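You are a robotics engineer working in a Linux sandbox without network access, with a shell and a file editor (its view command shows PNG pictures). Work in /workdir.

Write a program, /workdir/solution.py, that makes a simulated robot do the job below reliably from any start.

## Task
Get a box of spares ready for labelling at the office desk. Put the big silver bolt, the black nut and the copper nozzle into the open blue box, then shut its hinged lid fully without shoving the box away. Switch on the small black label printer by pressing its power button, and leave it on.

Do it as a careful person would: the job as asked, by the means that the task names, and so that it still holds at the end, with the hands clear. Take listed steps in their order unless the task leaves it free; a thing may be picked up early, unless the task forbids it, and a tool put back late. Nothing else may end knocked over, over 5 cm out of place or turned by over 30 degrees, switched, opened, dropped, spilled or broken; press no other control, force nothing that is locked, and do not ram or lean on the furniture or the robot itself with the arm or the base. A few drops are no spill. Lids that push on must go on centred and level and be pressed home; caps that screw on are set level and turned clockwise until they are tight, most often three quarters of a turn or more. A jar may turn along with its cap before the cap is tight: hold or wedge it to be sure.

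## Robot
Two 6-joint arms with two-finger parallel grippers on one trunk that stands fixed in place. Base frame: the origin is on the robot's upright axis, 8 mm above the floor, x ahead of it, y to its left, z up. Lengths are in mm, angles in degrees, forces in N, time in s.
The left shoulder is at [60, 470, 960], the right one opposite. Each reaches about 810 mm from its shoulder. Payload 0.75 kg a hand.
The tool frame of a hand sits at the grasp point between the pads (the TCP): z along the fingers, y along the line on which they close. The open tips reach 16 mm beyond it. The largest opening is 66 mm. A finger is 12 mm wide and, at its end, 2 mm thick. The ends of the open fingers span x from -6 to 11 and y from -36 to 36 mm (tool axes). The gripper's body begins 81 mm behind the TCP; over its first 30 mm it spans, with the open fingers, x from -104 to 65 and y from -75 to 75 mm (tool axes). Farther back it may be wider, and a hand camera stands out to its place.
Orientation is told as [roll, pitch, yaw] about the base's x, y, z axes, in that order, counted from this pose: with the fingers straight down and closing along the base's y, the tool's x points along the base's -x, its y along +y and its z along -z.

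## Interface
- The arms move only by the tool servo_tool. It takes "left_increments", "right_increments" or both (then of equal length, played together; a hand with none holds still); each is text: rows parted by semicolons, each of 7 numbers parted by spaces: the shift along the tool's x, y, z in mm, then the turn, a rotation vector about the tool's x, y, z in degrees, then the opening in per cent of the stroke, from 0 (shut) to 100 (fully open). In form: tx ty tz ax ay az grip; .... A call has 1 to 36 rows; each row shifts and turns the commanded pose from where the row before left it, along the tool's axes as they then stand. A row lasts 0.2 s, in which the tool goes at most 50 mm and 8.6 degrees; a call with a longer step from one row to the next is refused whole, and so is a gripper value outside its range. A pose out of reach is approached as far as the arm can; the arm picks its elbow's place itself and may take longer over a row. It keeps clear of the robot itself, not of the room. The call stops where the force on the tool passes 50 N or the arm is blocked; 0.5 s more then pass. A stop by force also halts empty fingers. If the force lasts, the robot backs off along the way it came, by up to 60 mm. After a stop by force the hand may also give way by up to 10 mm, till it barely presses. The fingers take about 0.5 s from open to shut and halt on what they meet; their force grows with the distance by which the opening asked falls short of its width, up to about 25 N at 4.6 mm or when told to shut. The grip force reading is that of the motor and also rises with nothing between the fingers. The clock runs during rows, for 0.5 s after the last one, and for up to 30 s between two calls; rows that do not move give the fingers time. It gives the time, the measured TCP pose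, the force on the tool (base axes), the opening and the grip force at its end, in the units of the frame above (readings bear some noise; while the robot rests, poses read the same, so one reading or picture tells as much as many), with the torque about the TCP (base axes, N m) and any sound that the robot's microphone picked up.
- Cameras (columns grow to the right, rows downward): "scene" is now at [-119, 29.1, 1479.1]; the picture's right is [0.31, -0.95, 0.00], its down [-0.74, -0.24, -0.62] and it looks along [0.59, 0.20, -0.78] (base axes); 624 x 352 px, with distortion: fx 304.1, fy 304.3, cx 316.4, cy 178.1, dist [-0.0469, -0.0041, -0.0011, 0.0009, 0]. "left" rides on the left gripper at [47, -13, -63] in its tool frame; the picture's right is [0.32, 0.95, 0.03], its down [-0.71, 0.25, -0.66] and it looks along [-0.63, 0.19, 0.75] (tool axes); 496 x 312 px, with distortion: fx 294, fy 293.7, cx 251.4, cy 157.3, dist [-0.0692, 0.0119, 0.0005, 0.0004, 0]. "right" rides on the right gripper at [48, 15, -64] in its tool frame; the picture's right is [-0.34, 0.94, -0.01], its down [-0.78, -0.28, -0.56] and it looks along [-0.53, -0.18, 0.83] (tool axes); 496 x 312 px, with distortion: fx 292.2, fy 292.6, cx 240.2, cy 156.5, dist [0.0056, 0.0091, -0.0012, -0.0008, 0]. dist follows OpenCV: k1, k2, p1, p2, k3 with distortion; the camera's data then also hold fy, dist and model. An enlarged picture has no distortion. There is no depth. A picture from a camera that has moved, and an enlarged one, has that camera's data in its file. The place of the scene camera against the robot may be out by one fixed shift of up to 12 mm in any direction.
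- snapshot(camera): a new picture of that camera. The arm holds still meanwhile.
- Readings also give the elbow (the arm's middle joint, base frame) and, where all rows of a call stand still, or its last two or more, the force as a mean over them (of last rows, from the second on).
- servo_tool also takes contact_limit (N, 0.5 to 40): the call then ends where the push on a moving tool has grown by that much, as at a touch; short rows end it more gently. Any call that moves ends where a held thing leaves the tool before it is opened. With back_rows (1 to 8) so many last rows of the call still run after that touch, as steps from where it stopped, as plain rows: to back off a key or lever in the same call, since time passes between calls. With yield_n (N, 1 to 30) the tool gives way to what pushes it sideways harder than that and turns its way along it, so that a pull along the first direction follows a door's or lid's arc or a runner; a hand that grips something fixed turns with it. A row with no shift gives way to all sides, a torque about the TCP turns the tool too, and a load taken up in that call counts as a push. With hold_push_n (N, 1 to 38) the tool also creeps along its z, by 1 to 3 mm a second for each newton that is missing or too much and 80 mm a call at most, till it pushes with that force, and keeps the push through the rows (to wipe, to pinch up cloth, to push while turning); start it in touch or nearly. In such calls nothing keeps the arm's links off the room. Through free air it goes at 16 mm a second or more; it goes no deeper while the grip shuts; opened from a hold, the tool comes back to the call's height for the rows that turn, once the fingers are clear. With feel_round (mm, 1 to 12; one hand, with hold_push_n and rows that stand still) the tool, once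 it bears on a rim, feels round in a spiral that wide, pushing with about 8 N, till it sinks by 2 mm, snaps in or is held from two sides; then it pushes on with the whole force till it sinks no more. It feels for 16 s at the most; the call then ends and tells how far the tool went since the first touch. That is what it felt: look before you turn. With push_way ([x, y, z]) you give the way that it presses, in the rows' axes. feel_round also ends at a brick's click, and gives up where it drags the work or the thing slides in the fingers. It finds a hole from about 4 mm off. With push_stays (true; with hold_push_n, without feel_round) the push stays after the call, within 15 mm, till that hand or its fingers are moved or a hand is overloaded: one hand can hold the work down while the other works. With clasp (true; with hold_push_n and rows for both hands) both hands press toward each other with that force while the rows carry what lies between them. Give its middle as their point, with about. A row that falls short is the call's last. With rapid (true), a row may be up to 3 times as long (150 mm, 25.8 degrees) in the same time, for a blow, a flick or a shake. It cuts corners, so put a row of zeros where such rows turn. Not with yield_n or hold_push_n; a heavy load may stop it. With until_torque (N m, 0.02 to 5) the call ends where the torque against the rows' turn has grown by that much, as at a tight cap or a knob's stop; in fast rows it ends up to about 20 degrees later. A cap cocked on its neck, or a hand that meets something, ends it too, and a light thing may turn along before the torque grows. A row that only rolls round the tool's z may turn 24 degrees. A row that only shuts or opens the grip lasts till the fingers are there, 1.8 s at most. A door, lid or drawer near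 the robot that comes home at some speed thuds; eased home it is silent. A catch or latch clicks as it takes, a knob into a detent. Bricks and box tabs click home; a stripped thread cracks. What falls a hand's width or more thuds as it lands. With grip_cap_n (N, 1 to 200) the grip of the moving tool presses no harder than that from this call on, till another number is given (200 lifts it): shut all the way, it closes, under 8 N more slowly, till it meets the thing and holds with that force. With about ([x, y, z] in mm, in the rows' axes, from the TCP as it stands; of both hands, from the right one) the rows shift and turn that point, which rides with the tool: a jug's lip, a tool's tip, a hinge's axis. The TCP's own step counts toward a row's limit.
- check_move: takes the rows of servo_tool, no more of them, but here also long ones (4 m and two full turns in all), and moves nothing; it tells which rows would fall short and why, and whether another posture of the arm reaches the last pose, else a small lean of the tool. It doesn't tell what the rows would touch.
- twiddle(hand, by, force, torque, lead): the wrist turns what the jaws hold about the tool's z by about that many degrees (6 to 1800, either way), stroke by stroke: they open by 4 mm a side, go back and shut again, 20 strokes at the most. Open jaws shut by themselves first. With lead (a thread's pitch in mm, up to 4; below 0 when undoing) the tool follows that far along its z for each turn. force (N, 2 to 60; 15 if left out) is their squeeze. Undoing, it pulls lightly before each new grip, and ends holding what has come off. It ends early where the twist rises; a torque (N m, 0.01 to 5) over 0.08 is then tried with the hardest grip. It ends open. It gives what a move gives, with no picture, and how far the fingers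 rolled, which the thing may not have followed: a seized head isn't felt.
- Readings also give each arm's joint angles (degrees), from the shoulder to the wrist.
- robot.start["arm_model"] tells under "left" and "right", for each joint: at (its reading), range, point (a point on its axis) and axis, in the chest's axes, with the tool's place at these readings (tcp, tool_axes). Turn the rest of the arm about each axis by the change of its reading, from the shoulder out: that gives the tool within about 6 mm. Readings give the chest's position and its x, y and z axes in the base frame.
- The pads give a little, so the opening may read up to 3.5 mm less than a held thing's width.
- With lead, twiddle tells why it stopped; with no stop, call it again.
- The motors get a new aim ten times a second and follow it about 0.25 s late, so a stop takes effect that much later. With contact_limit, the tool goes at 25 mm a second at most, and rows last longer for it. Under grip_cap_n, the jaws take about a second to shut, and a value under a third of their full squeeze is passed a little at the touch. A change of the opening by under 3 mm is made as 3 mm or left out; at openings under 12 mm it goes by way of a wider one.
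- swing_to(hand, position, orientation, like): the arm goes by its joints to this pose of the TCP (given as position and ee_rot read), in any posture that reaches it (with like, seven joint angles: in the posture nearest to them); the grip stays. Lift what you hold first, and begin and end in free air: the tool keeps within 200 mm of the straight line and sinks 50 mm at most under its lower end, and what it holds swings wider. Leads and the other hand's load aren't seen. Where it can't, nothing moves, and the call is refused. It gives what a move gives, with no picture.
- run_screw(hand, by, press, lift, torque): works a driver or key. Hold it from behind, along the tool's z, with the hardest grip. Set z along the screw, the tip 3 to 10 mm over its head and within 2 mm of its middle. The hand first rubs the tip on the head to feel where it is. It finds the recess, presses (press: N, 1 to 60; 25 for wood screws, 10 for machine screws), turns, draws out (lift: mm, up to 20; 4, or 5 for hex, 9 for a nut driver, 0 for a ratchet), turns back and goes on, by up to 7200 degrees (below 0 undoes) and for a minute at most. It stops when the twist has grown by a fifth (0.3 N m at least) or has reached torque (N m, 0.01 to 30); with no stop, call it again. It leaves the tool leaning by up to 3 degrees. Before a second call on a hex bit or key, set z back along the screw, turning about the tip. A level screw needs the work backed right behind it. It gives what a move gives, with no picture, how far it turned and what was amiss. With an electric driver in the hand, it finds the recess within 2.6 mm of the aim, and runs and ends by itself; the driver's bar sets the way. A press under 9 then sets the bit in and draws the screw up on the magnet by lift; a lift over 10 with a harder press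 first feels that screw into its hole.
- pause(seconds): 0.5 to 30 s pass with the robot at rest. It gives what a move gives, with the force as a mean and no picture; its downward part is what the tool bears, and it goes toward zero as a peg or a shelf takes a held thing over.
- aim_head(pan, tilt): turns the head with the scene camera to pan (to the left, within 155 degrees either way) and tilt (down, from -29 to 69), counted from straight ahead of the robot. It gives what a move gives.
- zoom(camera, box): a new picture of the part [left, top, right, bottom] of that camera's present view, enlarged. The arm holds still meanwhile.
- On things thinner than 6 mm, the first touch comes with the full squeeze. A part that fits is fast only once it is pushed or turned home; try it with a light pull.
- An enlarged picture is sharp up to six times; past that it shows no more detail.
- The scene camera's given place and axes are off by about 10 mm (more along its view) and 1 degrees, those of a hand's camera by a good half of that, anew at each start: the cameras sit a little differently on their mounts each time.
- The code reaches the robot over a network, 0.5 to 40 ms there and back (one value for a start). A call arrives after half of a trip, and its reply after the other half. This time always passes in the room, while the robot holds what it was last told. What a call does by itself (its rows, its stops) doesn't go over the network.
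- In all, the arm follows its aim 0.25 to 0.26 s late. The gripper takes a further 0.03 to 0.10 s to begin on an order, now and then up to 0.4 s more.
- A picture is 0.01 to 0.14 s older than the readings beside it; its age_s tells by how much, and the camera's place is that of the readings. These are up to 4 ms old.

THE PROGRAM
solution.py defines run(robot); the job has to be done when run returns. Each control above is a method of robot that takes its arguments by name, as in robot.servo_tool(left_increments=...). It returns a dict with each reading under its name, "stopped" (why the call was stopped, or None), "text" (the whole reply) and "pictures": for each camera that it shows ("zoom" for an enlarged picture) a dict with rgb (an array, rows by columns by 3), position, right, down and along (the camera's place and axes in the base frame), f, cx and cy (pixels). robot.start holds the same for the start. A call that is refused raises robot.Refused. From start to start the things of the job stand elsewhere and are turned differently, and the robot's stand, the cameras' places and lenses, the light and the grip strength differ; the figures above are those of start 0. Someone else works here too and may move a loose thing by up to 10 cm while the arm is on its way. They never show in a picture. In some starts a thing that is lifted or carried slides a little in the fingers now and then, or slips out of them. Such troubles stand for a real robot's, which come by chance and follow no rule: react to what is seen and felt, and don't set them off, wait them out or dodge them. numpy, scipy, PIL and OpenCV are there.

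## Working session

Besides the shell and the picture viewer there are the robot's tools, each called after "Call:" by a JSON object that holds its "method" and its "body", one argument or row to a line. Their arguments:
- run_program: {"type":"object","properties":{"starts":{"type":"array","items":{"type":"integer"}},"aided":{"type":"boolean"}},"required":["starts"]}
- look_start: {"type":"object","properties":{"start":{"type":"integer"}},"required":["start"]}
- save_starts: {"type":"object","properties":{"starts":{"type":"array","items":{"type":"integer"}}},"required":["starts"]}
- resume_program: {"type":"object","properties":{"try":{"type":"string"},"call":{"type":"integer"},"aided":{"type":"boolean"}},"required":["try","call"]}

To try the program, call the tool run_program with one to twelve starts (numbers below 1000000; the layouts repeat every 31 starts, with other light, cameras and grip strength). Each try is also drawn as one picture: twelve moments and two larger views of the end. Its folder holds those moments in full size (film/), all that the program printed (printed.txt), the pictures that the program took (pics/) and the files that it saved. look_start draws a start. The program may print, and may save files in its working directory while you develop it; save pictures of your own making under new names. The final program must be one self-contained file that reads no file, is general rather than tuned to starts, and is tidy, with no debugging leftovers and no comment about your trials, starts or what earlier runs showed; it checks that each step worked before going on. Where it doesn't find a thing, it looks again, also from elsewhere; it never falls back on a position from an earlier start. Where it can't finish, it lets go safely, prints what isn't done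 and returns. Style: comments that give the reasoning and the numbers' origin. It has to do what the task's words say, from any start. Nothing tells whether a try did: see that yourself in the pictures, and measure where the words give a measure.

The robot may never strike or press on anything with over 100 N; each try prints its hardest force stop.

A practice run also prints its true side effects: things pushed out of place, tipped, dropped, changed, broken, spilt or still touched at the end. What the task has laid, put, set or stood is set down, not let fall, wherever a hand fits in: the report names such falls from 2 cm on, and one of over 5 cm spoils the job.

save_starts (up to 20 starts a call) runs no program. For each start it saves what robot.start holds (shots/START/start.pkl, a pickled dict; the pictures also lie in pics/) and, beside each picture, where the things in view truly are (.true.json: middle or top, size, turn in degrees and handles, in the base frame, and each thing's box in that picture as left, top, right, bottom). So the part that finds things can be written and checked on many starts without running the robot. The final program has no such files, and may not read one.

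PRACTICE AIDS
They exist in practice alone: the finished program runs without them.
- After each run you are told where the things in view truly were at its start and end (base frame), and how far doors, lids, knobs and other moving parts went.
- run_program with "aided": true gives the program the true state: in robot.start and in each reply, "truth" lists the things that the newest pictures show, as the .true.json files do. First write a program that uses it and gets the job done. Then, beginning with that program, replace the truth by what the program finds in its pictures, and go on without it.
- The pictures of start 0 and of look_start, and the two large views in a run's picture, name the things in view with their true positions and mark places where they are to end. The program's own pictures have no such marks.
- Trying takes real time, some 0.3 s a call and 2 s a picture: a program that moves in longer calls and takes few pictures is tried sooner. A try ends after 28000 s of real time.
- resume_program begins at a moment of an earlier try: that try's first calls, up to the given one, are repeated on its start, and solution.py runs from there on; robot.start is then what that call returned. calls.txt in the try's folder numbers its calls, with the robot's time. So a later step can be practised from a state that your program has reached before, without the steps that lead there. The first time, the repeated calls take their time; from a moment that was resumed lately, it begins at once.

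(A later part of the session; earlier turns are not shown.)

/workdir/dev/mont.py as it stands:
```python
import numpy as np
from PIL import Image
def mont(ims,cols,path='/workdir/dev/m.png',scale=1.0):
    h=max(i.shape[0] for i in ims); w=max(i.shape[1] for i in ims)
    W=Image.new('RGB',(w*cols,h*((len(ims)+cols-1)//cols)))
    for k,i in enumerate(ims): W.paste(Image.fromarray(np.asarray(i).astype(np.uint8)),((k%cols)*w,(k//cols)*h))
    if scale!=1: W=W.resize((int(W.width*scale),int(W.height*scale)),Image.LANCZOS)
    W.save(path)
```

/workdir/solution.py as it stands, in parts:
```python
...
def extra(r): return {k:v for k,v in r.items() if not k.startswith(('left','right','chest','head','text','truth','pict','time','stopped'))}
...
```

```bash
mkdir -p /workdir/src && cd /workdir/src && cat > a_head.py <<'E'
"""Pack bolt, nut and nozzle into the blue box, shut its lid and switch the label printer on.

The arms and cameras are some degrees off, so nothing is taken from a single picture. Each thing
has a simple 3-D shape whose outline is fitted to pictures, and all outlines together give the
things' places, the desk's height and the errors of the arms and cameras. Moves are chosen from
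many candidates by reach and clearance, and each step is checked by grip, sound or picture.

Lengths are in mm, angles in degrees, forces in N.
"""
import itertools

import cv2
import numpy as np
from scipy.ndimage import map_coordinates
from scipy.sparse.csgraph import dijkstra
from scipy.spatial.transform import Rotation

UP = np.array([0.0, 0.0, 1.0])
HANDS = ("left", "right")


class Setback(Exception):
    """A step did not work. The hand is safe, and the step may be tried again."""


E
cat > b_kin.py <<'E'
# ---------------------------------------------------------------------------- geometry

def turn(axis, degrees):
    """Rotation matrices about the x (0), y (1) or z (2) axis, one for each angle given."""
    angle = np.radians(degrees)
    i, j = (axis + 1) % 3, (axis + 2) % 3
    matrix = np.zeros(np.shape(angle) + (3, 3))
    matrix[..., axis, axis] = 1
    matrix[..., i, i] = matrix[..., j, j] = np.cos(angle)
    matrix[..., j, i] = np.sin(angle)
    matrix[..., i, j] = -matrix[..., j, i]
    return matrix


def rotation(vector):
    """Rotation matrix of a rotation vector in degrees."""
    return cv2.Rodrigues(np.radians(np.asarray(vector, float)))[0]


def length(vectors):
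    return np.linalg.norm(vectors, axis=-1)


def unit(vectors):
    return vectors / np.maximum(length(vectors), 1e-9)[..., None]


def wrap(degrees):
    return (degrees + 180) % 360 - 180


def bearing(vector):
    return np.degrees(np.arctan2(vector[..., 1], vector[..., 0]))


def grid(*ranges):
    """All combinations of the values, as one array for each range."""
    return [values.ravel().astype(float) for values in np.meshgrid(*ranges, indexing="ij")]


def tool_axes(yaw, pitch=0.0, lean=0.0):
    """Axes of a tool that points down, then is pitched about its closing line, leant and turned."""
    return turn(2, yaw) @ turn(0, lean) @ turn(1, pitch) @ np.diag([-1.0, 1.0, -1.0])


# ---------------------------------------------------------------------------- the arms

# Link lengths and joint ranges as arm_model gives them, without its third joint, which is fixed.
# The left arm counts its three roll joints the other way round.
SENSE = {"left": -1.0, "right": 1.0}
SHOULDER = {"left": np.array([60.0, 470.0, 960.0]), "right": np.array([60.0, -470.0, 960.0])}
UPPER_ARM, FOREARM, WRIST_TO_TCP, UPPER_ARM_CRANK = 305.85, 300.0, 200.0, 11.23
# The ranges keep a margin for the joints' errors. The elbow stays bent by 32 degrees at least:
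# on a straighter arm, friction alone reads as nearly the 50 N that stop a call.
JOINT_LOW = np.array([-170.0, -95.0, 32.0, -168.0, -98.0, -165.0])
JOINT_HIGH = np.array([170.0, 66.0, 168.0, 168.0, 120.0, 165.0])
FULL_OPENING = 66.0
TIP = np.array([2.5, 0.0, 16.0])  # middle of the fingers' ends, in tool axes
TIP_HALF_WIDTH = 6.0


def forward(hand, joints):
    """TCP, tool axes and elbow for joint angles (..., 6)."""
    q = np.moveaxis(np.asarray(joints, float), -1, 0)
    sense = SENSE[hand]
    waist = turn(2, sense * q[0])
    elbow = SHOULDER[hand] + (waist @ turn(1, q[1] + UPPER_ARM_CRANK))[..., 2] * UPPER_ARM
    forearm = waist @ turn(1, q[1] + q[2])
    axes = forearm @ turn(2, sense * q[3]) @ turn(1, q[4]) @ turn(2, sense * q[5])
    return elbow + forearm[..., 2] * FOREARM + axes[..., 2] * WRIST_TO_TCP, axes, elbow


def inverse(hand, tcp, axes, near=None):
    """Joint angles (elbow up) for tool poses; NaN where a pose is out of reach.

    Of the wrist's two solutions it gives the one nearer to `near`, else the less rolled one.
    """
    sense = SENSE[hand]
    wrist = tcp - axes[..., 2] * WRIST_TO_TCP - SHOULDER[hand]
    span = length(wrist)

    def corner(side, opposite):
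        cosine = (side ** 2 + span ** 2 - opposite ** 2) / (2 * side * span)
        return np.degrees(np.arccos(np.where(np.abs(cosine) <= 1, cosine, np.nan)))

    waist = bearing(wrist)
    slope = np.degrees(np.arctan2(length(wrist[..., :2]), wrist[..., 2]))
    shoulder = slope - corner(UPPER_ARM, FOREARM) - UPPER_ARM_CRANK
    forearm = slope + corner(FOREARM, UPPER_ARM)
    rest = np.swapaxes(turn(2, waist) @ turn(1, forearm), -1, -2) @ axes
    roll = sense * bearing(rest[..., 2])
    bend = np.degrees(np.arccos(np.clip(rest[..., 2, 2], -1, 1)))
    twist = sense * np.degrees(np.arctan2(rest[..., 2, 1], -rest[..., 2, 0]))
    flip = np.abs(wrap(roll - (0.0 if near is None else near[..., 3]))) > 90
    return np.stack([sense * waist, shoulder, forearm - shoulder, wrap(roll + 180 * flip),
                     np.where(flip, -bend, bend), wrap(twist + 180 * flip)], axis=-1)


def strain(joints):
    """Cost of a posture: it rises near full stretch and a straight wrist, inf out of range."""
    allowed = np.all((joints >= JOINT_LOW) & (joints <= JOINT_HIGH), axis=-1)
    cost = (0.5 * np.maximum(58 - joints[..., 2], 0) + 0.5 * np.maximum(joints[..., 2] - 145, 0)
            + 0.8 * np.maximum(22 - np.abs(joints[..., 4]), 0)
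            + 0.3 * np.maximum(np.abs(joints[..., 5]) - 150, 0))
    return np.where(allowed, cost, np.inf)


def weight_moments(joints):
    """Rough moments (N m) of the arm's own weight about its joints; only two of them matter."""
    upper = np.sin(np.radians(joints[..., 1] + UPPER_ARM_CRANK))
    fore = np.sin(np.radians(joints[..., 1] + joints[..., 2]))
    moments = np.zeros(np.shape(joints))
    moments[..., 2] = 5.0 * fore
    moments[..., 1] = 7.2 * upper + 5.0 * fore
    return moments


def motor_lag(joints, heading):
    """How far the command must lead joints that move in the sense `heading` (+1 or -1 each).

    The motors are springs that bear weight and friction. The figures come from comparing
    commands with readings: a lowering shoulder tracks, a rising one trails by up to 3 degrees.
    """
    moments = weight_moments(joints)
    friction = np.array([0.15, 0.47, 0.42, 0.18, 0.25, 0.15]) + [0, 0.09, 0, 0, 0, 0] * np.abs(moments)
    droop = np.array([0, 0.1, 0, 0, 0, 0]) + [0, 0.15, 0.1, 0, 0, 0] * moments
    return heading * friction - droop


E
cat > f_arm.py <<'E'
# ---------------------------------------------------------------------------- moving an arm

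class Arm:
    """Drives one arm along paths of true joint angles, allowing for its errors and its lag."""

    def __init__(self, robot, world, hand):
        self.robot, self.world, self.hand = robot, world, hand
        self.reply = robot.start
        self.heading = np.ones(6)
        self.trim = {1: np.zeros(6), -1: np.zeros(6)}  # lag beyond the model, learnt on the way
        self.opening = FULL_OPENING
        self.command = forward(hand, self.readings)[:2]
        self.command_known = False
        self.sounds = []

    @property
    def readings(self):
        return np.delete(np.array(self.reply[self.hand + "_joint angles"], float), 2)

    @property
    def joints(self):
        return self.readings + self.world.joint_errors(self.hand, self.readings)

    @property
    def pose(self):
        return forward(self.hand, self.joints)[:2]

    @property
    def width(self):
        return self.reply[self.hand + "_grip_width"]

    @property
    def force(self):
        return np.array(self.reply[self.hand + "_contact_force"], float)

    def heard(self, word):
        return any(word in sound for sound in self.sounds)

    def _play(self, rows, **options):
        """Send rows of six numbers, 36 to a call. Tells whether all of them ran."""
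        grip = 100 * min(self.opening / FULL_OPENING, 1)
        for first in range(0, len(rows), 36):
            text = ";".join(" ".join(f"{value:.3f}" for value in (*row, grip))
                            for row in rows[first:first + 36])
            self.reply = self.robot.servo_tool(**{self.hand + "_increments": text}, **options)
            if self.reply.get("heard"):
                self.sounds.append(str(self.reply["heard"]))
            if self.reply["stopped"]:
                # A stop puts the command back to about where the tool is.
                self.command = forward(self.hand, self.readings)[:2]
                self.command_known = False
                return False
        return True

    def _lead(self, readings):
        """The command that brings the motors to these readings, with the present heading."""
        trim = np.where(self.heading > 0, self.trim[1], self.trim[-1])
        return forward(self.hand, readings + motor_lag(readings, self.heading) + trim)[:2]

    def _rows_to(self, tcp, axes):
        """Rows that take the command to a pose, within the 50 mm and 8.6 degrees of a row."""
        from_tcp, from_axes = self.command
        swing = Rotation.from_matrix(from_axes.T @ axes).as_rotvec(degrees=True)
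        count = int(max(length(tcp - from_tcp) / 45, length(swing) / 8.3)) + 1
        self.command = tcp, axes
        return [np.r_[(tcp - from_tcp) @ from_axes @ rotation(swing * k / count), swing] / count
                for k in range(count)]

    def anchor(self):
        """In free air, make the command known again: swing_to sets it outright."""
        if self.command_known:
            return
        tcp, axes = self._lead(self.readings)
        angles = Rotation.from_matrix(axes @ tool_axes(0.0)).as_euler("xyz", degrees=True)
        try:
            self.reply = self.robot.swing_to(hand=self.hand, position=tcp.tolist(),
                                             orientation=angles.tolist(),
                                             like=np.insert(self.readings, 2, 0).tolist())
        except self.robot.Refused:
            return
        if not self.reply["stopped"]:
            self.command, self.command_known = (tcp, axes), True

    def follow(self, path, **options):
        """Pass through postures, one a row. Tells whether the arm got through unstopped."""
        rows, last = [], self.readings
        for joints in path:
            readings = joints - self.world.joint_errors(self.hand, joints)
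            moved = np.abs(readings - last) > 0.1  # the readings' own step
            self.heading = np.where(moved, np.sign(readings - last), self.heading)
            last = np.where(moved, readings, last)
            rows += self._rows_to(*self._lead(readings))
        return self._play(rows, **options)

    def settle(self, joints, within=1.5):
        """After a move through free air, learn what lag is left and take it out."""
        for _ in range(3):
            if length(forward(self.hand, joints)[0] - self.pose[0]) < within:
                break
            for sense, trim in self.trim.items():
                trim += np.where(self.heading == sense, 0.8 * (joints - self.joints), 0)
                np.clip(trim, -1.2, 1.2, out=trim)
            if not self.follow([joints]):
                return False
        return True

    def line(self, tcp, axes=None, step=8.0, **options):
        """Move the TCP straight to a place, by `step` a row, turning evenly to the axes."""
        from_tcp, from_axes = self.pose
        swing = np.zeros(3) if axes is None else Rotation.from_matrix(
            from_axes.T @ axes).as_rotvec(degrees=True)
        count = int(max(length(tcp - from_tcp) / step, length(swing) / 4)) + 1
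        path = [self.joints]
        for share in np.arange(1, count + 1) / count:
            joints = inverse(self.hand, from_tcp + (tcp - from_tcp) * share,
                             from_axes @ rotation(swing * share), near=path[-1])
            if np.isnan(joints).any():
                break
            path.append(joints)
        return self.follow(path[1:], **options) and len(path) > count

    def grip(self, opening):
        self.opening = opening
        self._play([np.zeros(6)] * 2)

    def rest(self):
        """Stand still for a moment, since a picture is up to 0.14 s older than its readings."""
        self._play([np.zeros(6)])


E
cat > g_room.py <<'E'
# ---------------------------------------------------------------------------- keeping clear

def block(low, high):
    """An upright block between two corners, as (middle, axes, half sizes)."""
    low, high = np.array(low, float), np.array(high, float)
    return (low + high) / 2, np.eye(3), (high - low) / 2


def moved_blocks(blocks, axes, origin):
    return [(origin + axes @ middle, axes @ own, half) for middle, own, half in blocks]


# The plate that bears the arms, and their feet on it, as the head camera shows them.
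ROBOT_BLOCKS = [block((-255, -620, 770), (198, 620, 836)),
                block((-140, 370, 830), (162, 570, 860)), block((-140, -570, 830), (162, -370, 860)),
                block((-10, 400, 830), (130, 540, 985)), block((-10, -540, 830), (130, -400, 985))]


def finger_balls(opening, side):
    """Balls (x, y, z, radius) that fill one finger, a wedge that widens by 1 in 3 from its end."""
    balls = []
    for back in (1, 6, 12, 19, 27, 37, 49, 63, 76):
        half_width = 5.5 + 0.33 * min(back, 63) - 0.5 * max(back - 63, 0)
        half_thick = 1.2 + 0.175 * min(back, 63)
        across = (-1, 0, 1) if back < 45 else (-1, 1)
        balls += [(TIP[0] + k * (half_width - half_thick), side * (opening / 2 + half_thick),
                   TIP[2] - back, 1.15 * half_thick) for k in across]
    return np.array(balls)


def body_balls(hand):
    """Balls that fill the rail, hand camera, motor, the bracket on the far side, and the wrist."""
    aside = 15 * SENSE[hand]
    rail = [(x, y, -83, 20) for x in (-9, 9) for y in (-60, -30, 0, 30, 60)]
    return np.array(rail + [(56, aside, -72, 18), (35, aside, -82, 11), (-6, 0, -115, 33),
                            (-55, 0, -125, 18), (-84, -9, -114, 27), (-84, 9, -114, 27),
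                            (0, 0, -160, 38), (0, 0, -200, 40)], float)


def arm_balls(hand, joints, in_tool):
    """Middles (..., n, 3) and radii of the balls `in_tool` and then of the arm's links."""
    tcp, axes, elbow = forward(hand, joints)
    wrist = tcp - axes[..., 2] * WRIST_TO_TCP
    links = [wrist + (elbow - wrist) * share for share in (0.16, 0.32, 0.5, 0.68, 0.84, 1)]
    middles = tcp[..., None, :] + in_tool[:, :3] @ np.swapaxes(axes, -1, -2)
    return (np.concatenate([middles, np.stack(links, axis=-2)], axis=-2),
            np.r_[in_tool[:, 3], np.full(len(links), 38.0)])


def distance_to(blocks, points):
    """Distance of each point to the nearest block; below zero inside one."""
    flat = points.reshape(-1, 3).astype(np.float32)
    nearest = np.full(len(flat), 1e4, np.float32)
    for middle, axes, half in blocks:
        x, y, z = np.abs(np.float32(axes.T) @ (flat - np.float32(middle)).T) - np.float32(half)[:, None]
        outside = np.sqrt(np.maximum(x, 0) ** 2 + np.maximum(y, 0) ** 2 + np.maximum(z, 0) ** 2)
        nearest = np.minimum(nearest, outside + np.minimum(np.maximum(np.maximum(x, y), z), 0))
    return nearest.reshape(points.shape[:-1])


class Room:
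    """The free space for one hand with a given opening and load."""

    def __init__(self, hand, blocks, desk, opening, load=None, fingers=(-1, 1), floor=-np.inf):
        self.hand, self.blocks = hand, blocks + ROBOT_BLOCKS
        low = [finger_balls(opening, side) for side in fingers] + ([] if load is None else [load])
        self.in_tool = np.vstack(low + [body_balls(hand)])
        self.low_count = sum(map(len, low))
        # Fingers and load may go down to `floor`; all else stays over what lies flat on the desk.
        self.floors = floor, max(floor, desk + 12)

    def clearance(self, joints):
        middles, radii = arm_balls(self.hand, joints, self.in_tool)
        floors = np.where(np.arange(len(radii)) < self.low_count, *self.floors)
        return (np.minimum(distance_to(self.blocks, middles), middles[..., 2] - floors) - radii).min(-1)

    def _marks(self, joints):
        """Three far-apart points of the hand, whose travel measures a move."""
        marks = np.array([(0, 0, 16, 0), (-90, 60, -100, 0), (-90, -60, -100, 0)], float)
        return arm_balls(self.hand, joints, marks)[0][..., :3, :]

    def stride(self, start, goal, step, max_turn=6.0):
        """Postures from start to goal, so close that no part of the hand goes over `step` each."""
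        fine = np.linspace(start, goal, 9)
        way = length(np.diff(self._marks(fine), axis=0)).max(-1).sum()
        count = int(max(way / step, np.abs(goal - start).max() / max_turn)) + 1
        return np.linspace(start, goal, count + 1)

    def route(self, start, goal, rng, climb_cost=0.0):
        """Postures between which the joints can move straight, or None. A lazy random road map."""
        ends = np.array([start, goal])
        end_marks, end_room = self._marks(ends), self.clearance(ends)

        def free(joints, margin):
            # The ends may be tighter than the margin; the need grows with the way from them.
            away = length(self._marks(joints)[:, None] - end_marks).max(-1)
            need = np.minimum(end_room - 2 + 0.1 * np.maximum(away - 30, 0), margin).min(-1)
            return self.clearance(joints) >= need

        for count, margin in ((120, 18), (300, 14), (500, 8)):
            shares = np.clip(rng.uniform(-0.5, 1.5, (count, 1)), 0, 1)
            spread = rng.normal(size=(count, 6)) * [12, 12, 16, 14, 18, 25] - [0, 8, 0, 0, -8, 0]
            nodes = start + (goal - start) * shares + spread * rng.uniform(0.2, 1.8, (count, 1))
            nodes = nodes[np.isfinite(strain(nodes))]
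            nodes = np.vstack([ends, nodes[free(nodes, margin)]])
            marks = self._marks(nodes)
            height = np.maximum(marks[:, 0, 2] - end_marks[:, 0, 2].max(), 0)
            cost = (length(marks[:, None] - marks).mean(-1) + length(nodes[:, None] - nodes) + 20
                    + climb_cost * (height[:, None] + height))
            checked = set()
            for _ in range(2 * count):
                total, before = dijkstra(cost, indices=0, return_predecessors=True)
                if not np.isfinite(total[1]):
                    break
                chain = [1]
                while chain[-1]:
                    chain.append(before[chain[-1]])
                for a, b in zip(chain, chain[1:]):
                    if (a, b) not in checked and not free(self.stride(nodes[a], nodes[b], 10), margin).all():
                        cost[a, b] = cost[b, a] = np.inf
                        break
                    checked.add((a, b))
                else:
                    return nodes[chain[::-1]]
        return None


def tightness(clearance, least=3.0, ample=16.0):
    """Cost of a clearance: none when ample, rising as it shrinks, inf under the least."""
    return np.where(clearance >= least, 0.25 * np.maximum(ample - clearance, 0) ** 2, np.inf)


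def cheapest(costs, further_costs, ceiling=np.inf):
    """Index and total of the best candidate. The dear further costs are reckoned only as needed."""
    order = np.argsort(costs)
    order = order[np.isfinite(costs[order])]
    best = None
    for first in range(0, len(order), 200):
        batch = order[first:first + 200]
        if costs[batch[0]] >= ceiling:
            break
        totals = np.nan_to_num(costs[batch] + further_costs(batch), nan=np.inf, posinf=np.inf)
        if totals.min() < ceiling:
            best, ceiling = batch[totals.argmin()], totals.min()
    return best, ceiling


E
cat > ../dev/collect.py <<'E'
import pickle, time
class W0:
    def joint_errors(self,h,q): return np.zeros(6)
def run(robot):
    rng=np.random.default_rng(int(robot.start['pictures']['left']['f']*10))
    T={}; D={'start':{k:v for k,v in robot.start.items()},'views':[]}
    def note(r):
        for t in r.get('truth',[]): T[t['name']]=t
    note(robot.start)
    arms={h:Arm(robot,W0(),h) for h in HANDS}
    def zoom(cam,box,tag):
        r=robot.zoom(camera=cam,box=[int(b) for b in box]); note(r); p=r['pictures']['zoom']
        D['views'].append(dict(cam=cam,tag=tag,pic=p,q={h:arms[h].readings for h in HANDS},w={h:arms[h].width for h in HANDS},T=dict(T))); return p
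    desk=T['lunch box']['foot_top_z'][0]
    def blocks(skip=None):
        out=[]
        for n,t in T.items():
            if n==skip or n not in('hex bolt','hex nut','gas nozzle','lunch box','label printer','stack of paper'): continue
            R=turn(2,t['yaw']); out.append((np.array(t['centre']),R,np.array(t['size'])/2))
            if n=='lunch box':
                L,W,H=t['size']; A=R@turn(0,-105); out.append((np.array(t['centre'])+R@[0,W/2+2,H/2]+A@[0,-W/2-4,10],A,np.array([L/2,W/2+5,14])))
        return out
    def travel(h,q,floor):
        a=arms[h]; a.anchor(); room=Room(h,blocks(),desk,66,floor=floor); t0=time.process_time()
        rt=room.route(a.joints,q,rng)
        if rt is None: print('no route'); return False
        path=[]
        for x,y in zip(rt,rt[1:]): path+=list(room.stride(x,y,35)[1:])+[y]
        ok=a.follow(path); e=forward(h,q)[0]-a.pose[0]; a.settle(q); 
        print(h[0],len(rt),'%.1fs'%(time.process_time()-t0),e.round(1),(forward(h,q)[0]-a.pose[0]).round(1),a.reply['stopped'],file=open('log.txt','a')); return ok
    PARK=np.array([-100,-35,105,0,100,0.])
    for h in HANDS: travel(h,PARK,desk+230)
    c=np.array(T['lunch box']['centre'])-robot.start['pictures']['scene']['position']
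    robot.aim_head(pan=float(bearing(c))-6,tilt=float(np.degrees(np.arctan2(-c[2],length(c[:2]))))+2)
    p=zoom('scene',[0,0,624,352],'full')
    def zat(X,half,tag):
        d=np.array(X)-p['position']; z=d@p['along']; u=p['cx']+p['f']*d@p['right']/z; v=p['cy']+p['f']*d@p['down']/z; hh=max(30,half*p['f']/z); w=hh*624/352
        try: zoom('scene',[max(0,u-w),max(0,v-hh),min(624,u+w),min(352,v+hh)],tag)
        except robot.Refused as e: print(e)
    zat(p['position']+p['along']*1000,300,'over')
    for n,half in(('lunch box',190),('label printer',160),('hex bolt',80),('hex nut',80),('gas nozzle',80)):
        if n in T: zat(np.array(T[n]['centre'])+UP*(50 if n=='lunch box' else 0),half,n)
    def view(h,X,dists,tag,floor,extra,skip,low=45):
        a=arms[h]; c=robot.start['pictures'][h]; tcp,ax=forward(h,np.delete(robot.start[h+'_joint angles'],2))[:2]
        cp=(c['position']-tcp)@ax; sweet=unit((c['along']-0.15*c['down'])@ax)
        yaw,pitch,lean,dist=grid(np.arange(0,360,15),np.arange(-60,61,15),(-30,-15,0,15,30),dists)
        R=tool_axes(yaw,pitch,lean); d=R@sweet; P=X-d*dist[:,None]-R@cp; q=inverse(h,P,R)
        cost=strain(q)+np.where(-d[:,2]>np.sin(np.radians(low)),0,np.inf)+np.nan_to_num(extra(q,R,d))
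        room=Room(h,blocks(),desk,66,floor=floor)
        def more(i):
            pts=X-d[i,None]*dist[i,None,None]*np.linspace(.1,1,12)[:,None]
            return tightness(room.clearance(q[i]),18,25)+np.where(distance_to(blocks(skip)+ROBOT_BLOCKS,pts).min(-1)>10,0,30)
        i,_=cheapest(cost,more)
        if i is None: print('no view',tag); return
        if travel(h,q[i],min(floor,a.pose[0][2]-20)): zoom(h,[0,0,496,312],tag)
    near=lambda X: min(HANDS,key=lambda h:length(np.array(X)-SHOULDER[h]))
    X=np.array(T['lunch box']['centre'])+UP*30; h=near(X)
    for q6,q4,ds in((-70,-25,(380,)),(0,25,(330,)),(0,-15,(450,)),(70,25,(380,))):
        view(h,X,ds,'calib',desk+150,lambda q,R,d:0.3*abs(q[:,5]-q6)+0.3*abs(q[:,3]-q4),'lunch box',35)
    for n in('hex bolt','hex nut','gas nozzle'):
        if n in T:
            view(h,np.array(T[n]['centre']),(150,170),n,desk+20,lambda q,R,d:rng.uniform(0,30,len(q))+40*(1+R[:,2,2]),n,25)
    if 'label printer' in T:
        t=T['label printer']; A=turn(2,t['yaw']); X=np.array(t['centre'])+A@[20,-86,10]
        if near(X)!=h: travel(h,PARK,desk+20); h=near(X)
        for ds in((300,),(170,)):
            view(h,X,ds,'label printer',desk+40,lambda q,R,d:rng.uniform(0,10,len(q))+100*(1-d@unit(A[:,1]-0.55*UP)),'label printer',5)
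    D['T']=T
    pickle.dump(D,open('d.pkl','wb'))
E
cat a_head.py b_kin.py f_arm.py g_room.py ../dev/collect.py > ../solution.py
```

```text
(no output)
```

Call:
{"method": "run_program", "body": {
  "starts": [124,125],
  "aided": true
}}

```text
start 124: the program ran to its end; ended at 81 s after 53 calls; force stops 0; side effects: none; picture: runs/012_start124/film.png
truly, at the start (base frame, mm): hex bolt middle [362.0, 55.0, 757.0], turned 60.0 degrees; lunch box middle [585.0, 162.0, 764.0], turned -29.0 degrees; hex nut middle [322.0, 218.0, 749.0], turned -108.0 degrees; gas nozzle middle [541.0, 6.0, 770.0], turned -118.0 degrees; lunch box lid middle [641.0, 264.0, 856.0], turned to 105.0 degrees (shut 0.0, open 105.0); label printer power button middle [584.0, -62.0, 825.0], slid to -0.0 (shut 0.0, open 2.0); delivery note middle [190.0, 395.0, 743.0], its own corners [[62.0, 393.0, 742.0], [148.0, 273.0, 742.0], [318.0, 396.0, 742.0], [232.0, 516.0, 742.0]], 100% lying open; label printer middle [676.0, -43.0, 807.0], turned -100.0 degrees; stack of paper middle [483.0, 578.0, 754.0], turned -136.0 degrees; shop drawing middle [761.0, 318.0, 742.0], its own corners [[942.0, 299.0, 742.0], [719.0, 495.0, 742.0], [580.0, 337.0, 742.0], [804.0, 141.0, 742.0]], 100% lying open
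truly, at the end (base frame, mm): hex bolt middle [362.0, 55.0, 757.0], turned 60.0 degrees; lunch box middle [585.0, 162.0, 764.0], turned -29.0 degrees; hex nut middle [322.0, 218.0, 749.0], turned -108.0 degrees; gas nozzle middle [541.0, 6.0, 770.0], turned -118.0 degrees; lunch box lid middle [641.0, 264.0, 856.0], turned to 105.0 degrees (shut 0.0, open 105.0); label printer power button middle [584.0, -62.0, 825.0], slid to -0.0 (shut 0.0, open 2.0); label printer middle [676.0, -43.0, 807.0], turned -100.0 degrees
truly, parts that move: lunch box lid turns from 0 (shut) to 105 (open) degrees: 105 at the start, 105 to 105 on the way, 105 at the end; label printer power button slides from 0 (shut) to 2 (open) mm: -0 at the start, -0 to -0 on the way, -0 at the end

start 125: the program ran to its end; ended at 81 s after 48 calls; force stops 0; side effects: none; picture: runs/012_start125/film.png
truly, at the start (base frame, mm): hex bolt middle [372.0, 42.0, 759.0], turned -127.0 degrees; lunch box middle [490.0, 217.0, 763.0], turned 137.0 degrees; hex nut middle [352.0, 296.0, 750.0], turned 171.0 degrees; gas nozzle middle [470.0, 83.0, 770.0], turned -111.0 degrees; lunch box lid middle [416.0, 137.0, 849.0], turned to 105.0 degrees (shut 0.0, open 105.0); label printer power button middle [624.0, -161.0, 825.0], slid to -0.0 (shut 0.0, open 2.0); label printer middle [669.0, -79.0, 807.0], turned -51.0 degrees; delivery note middle [132.0, 390.0, 743.0], its own corners [[4.0, 375.0, 742.0], [103.0, 265.0, 742.0], [259.0, 405.0, 742.0], [161.0, 515.0, 742.0]], 100% lying open
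truly, at the end (base frame, mm): hex bolt middle [372.0, 42.0, 759.0], turned -127.0 degrees; lunch box middle [490.0, 217.0, 763.0], turned 137.0 degrees; hex nut middle [352.0, 296.0, 750.0], turned 171.0 degrees; gas nozzle middle [470.0, 83.0, 770.0], turned -111.0 degrees; lunch box lid middle [416.0, 137.0, 849.0], turned to 105.0 degrees (shut 0.0, open 105.0); label printer power button middle [624.0, -161.0, 825.0], slid to -0.0 (shut 0.0, open 2.0); label printer middle [669.0, -79.0, 807.0], turned -51.0 degrees; clipboard middle [928.0, -169.0, 751.0], turned 168.0 degrees
truly, parts that move: lunch box lid turns from 0 (shut) to 105 (open) degrees: 105 at the start, 105 to 105 on the way, 105 at the end; label printer power button slides from 0 (shut) to 2 (open) mm: -0 at the start, -0 to -0 on the way, -0 at the end
```

```bash
cd /workdir; cat runs/*start124/log.txt runs/*start125/log.txt
```

```text
l 2 0.0s [-0.5  0.8 -1.8] [ 0.5 -1.1  0.1] None
r 2 0.0s [-0.2  0.7 -1.8] [ 0.3 -0.4  0.1] None
l 2 0.0s [1.1 0.4 4.3] [ 1.3 -0.1  0.9] None
l 2 0.0s [ 0.7  2.8 -1.5] [ 0.4 -0.4 -0.2] None
l 2 0.0s [-0.4  1.2 -2.8] [ 0.7 -0.1 -0.8] None
l 2 0.0s [-0.6  0.3  2. ] [ 0.  -0.5 -0.5] None
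l 2 0.0s [ 1.1 -1.1 -1.4] [0.9 0.2 0.5] None
l 2 0.0s [-2.4  2.4 -2.1] [0.5 0.2 0.2] None
l 2 0.0s [0.3 1.2 1.6] [0.3 0.4 0.5] None
l 3 0.1s [-1.8 -1.5  0.5] [-0.1  0.8  0.3] None
r 2 0.0s [ 0.4 -1.  -0.8] [ 0.4 -1.  -0.8] None
r 2 0.0s [-2.4  1.3 -0.4] [ 0.3 -0.5 -0.5] None
l 2 0.0s [-0.   2.1  1.7] [ 0.1 -0.5 -0.2] None
r 2 0.0s [ 0.8 -1.2 -1.3] [ 0.2 -0.9  0.3] None
l 2 0.0s [-0.5  1.5 -0.7] [-0.3 -0.6 -0.5] None
l 2 0.0s [-0.4 -0.7 -0.1] [-0.4 -0.7 -0.1] None
l 2 0.0s [ 0.2  0.1 -1. ] [ 0.2  0.1 -1. ] None
l 2 0.0s [-1.5 -0.2  0.1] [-1.5 -0.2  0.1] None
l 3 0.0s [-2.7  0.9 -1.5] [-0.5  0.1  0.9] None
l 5 0.8s [-1.6 -0.4 -1. ] [ 0.9 -0.6  0.2] None
l 4 1.0s [0.2 3.1 0.4] [ 0.7 -2.   3.1] None
l 3 0.3s [-0.2 -0.6  1.5] [0.2 0.5 1.3] None
r 2 0.0s [0.7 0.1 3.4] [-0.3 -0.4  0.8] None
r 2 0.0s [-1.3  1.6 -0. ] [-0.1  0.3 -0.7] None
```

```bash
cd /workdir/dev; python3 -c "
import pickle
from mont import mont
D=pickle.load(open('../runs/012_start125/d.pkl','rb'))
mont([v['pic']['rgb'] for v in D['views']],4,scale=.7)"
```

```text
(no output)
```

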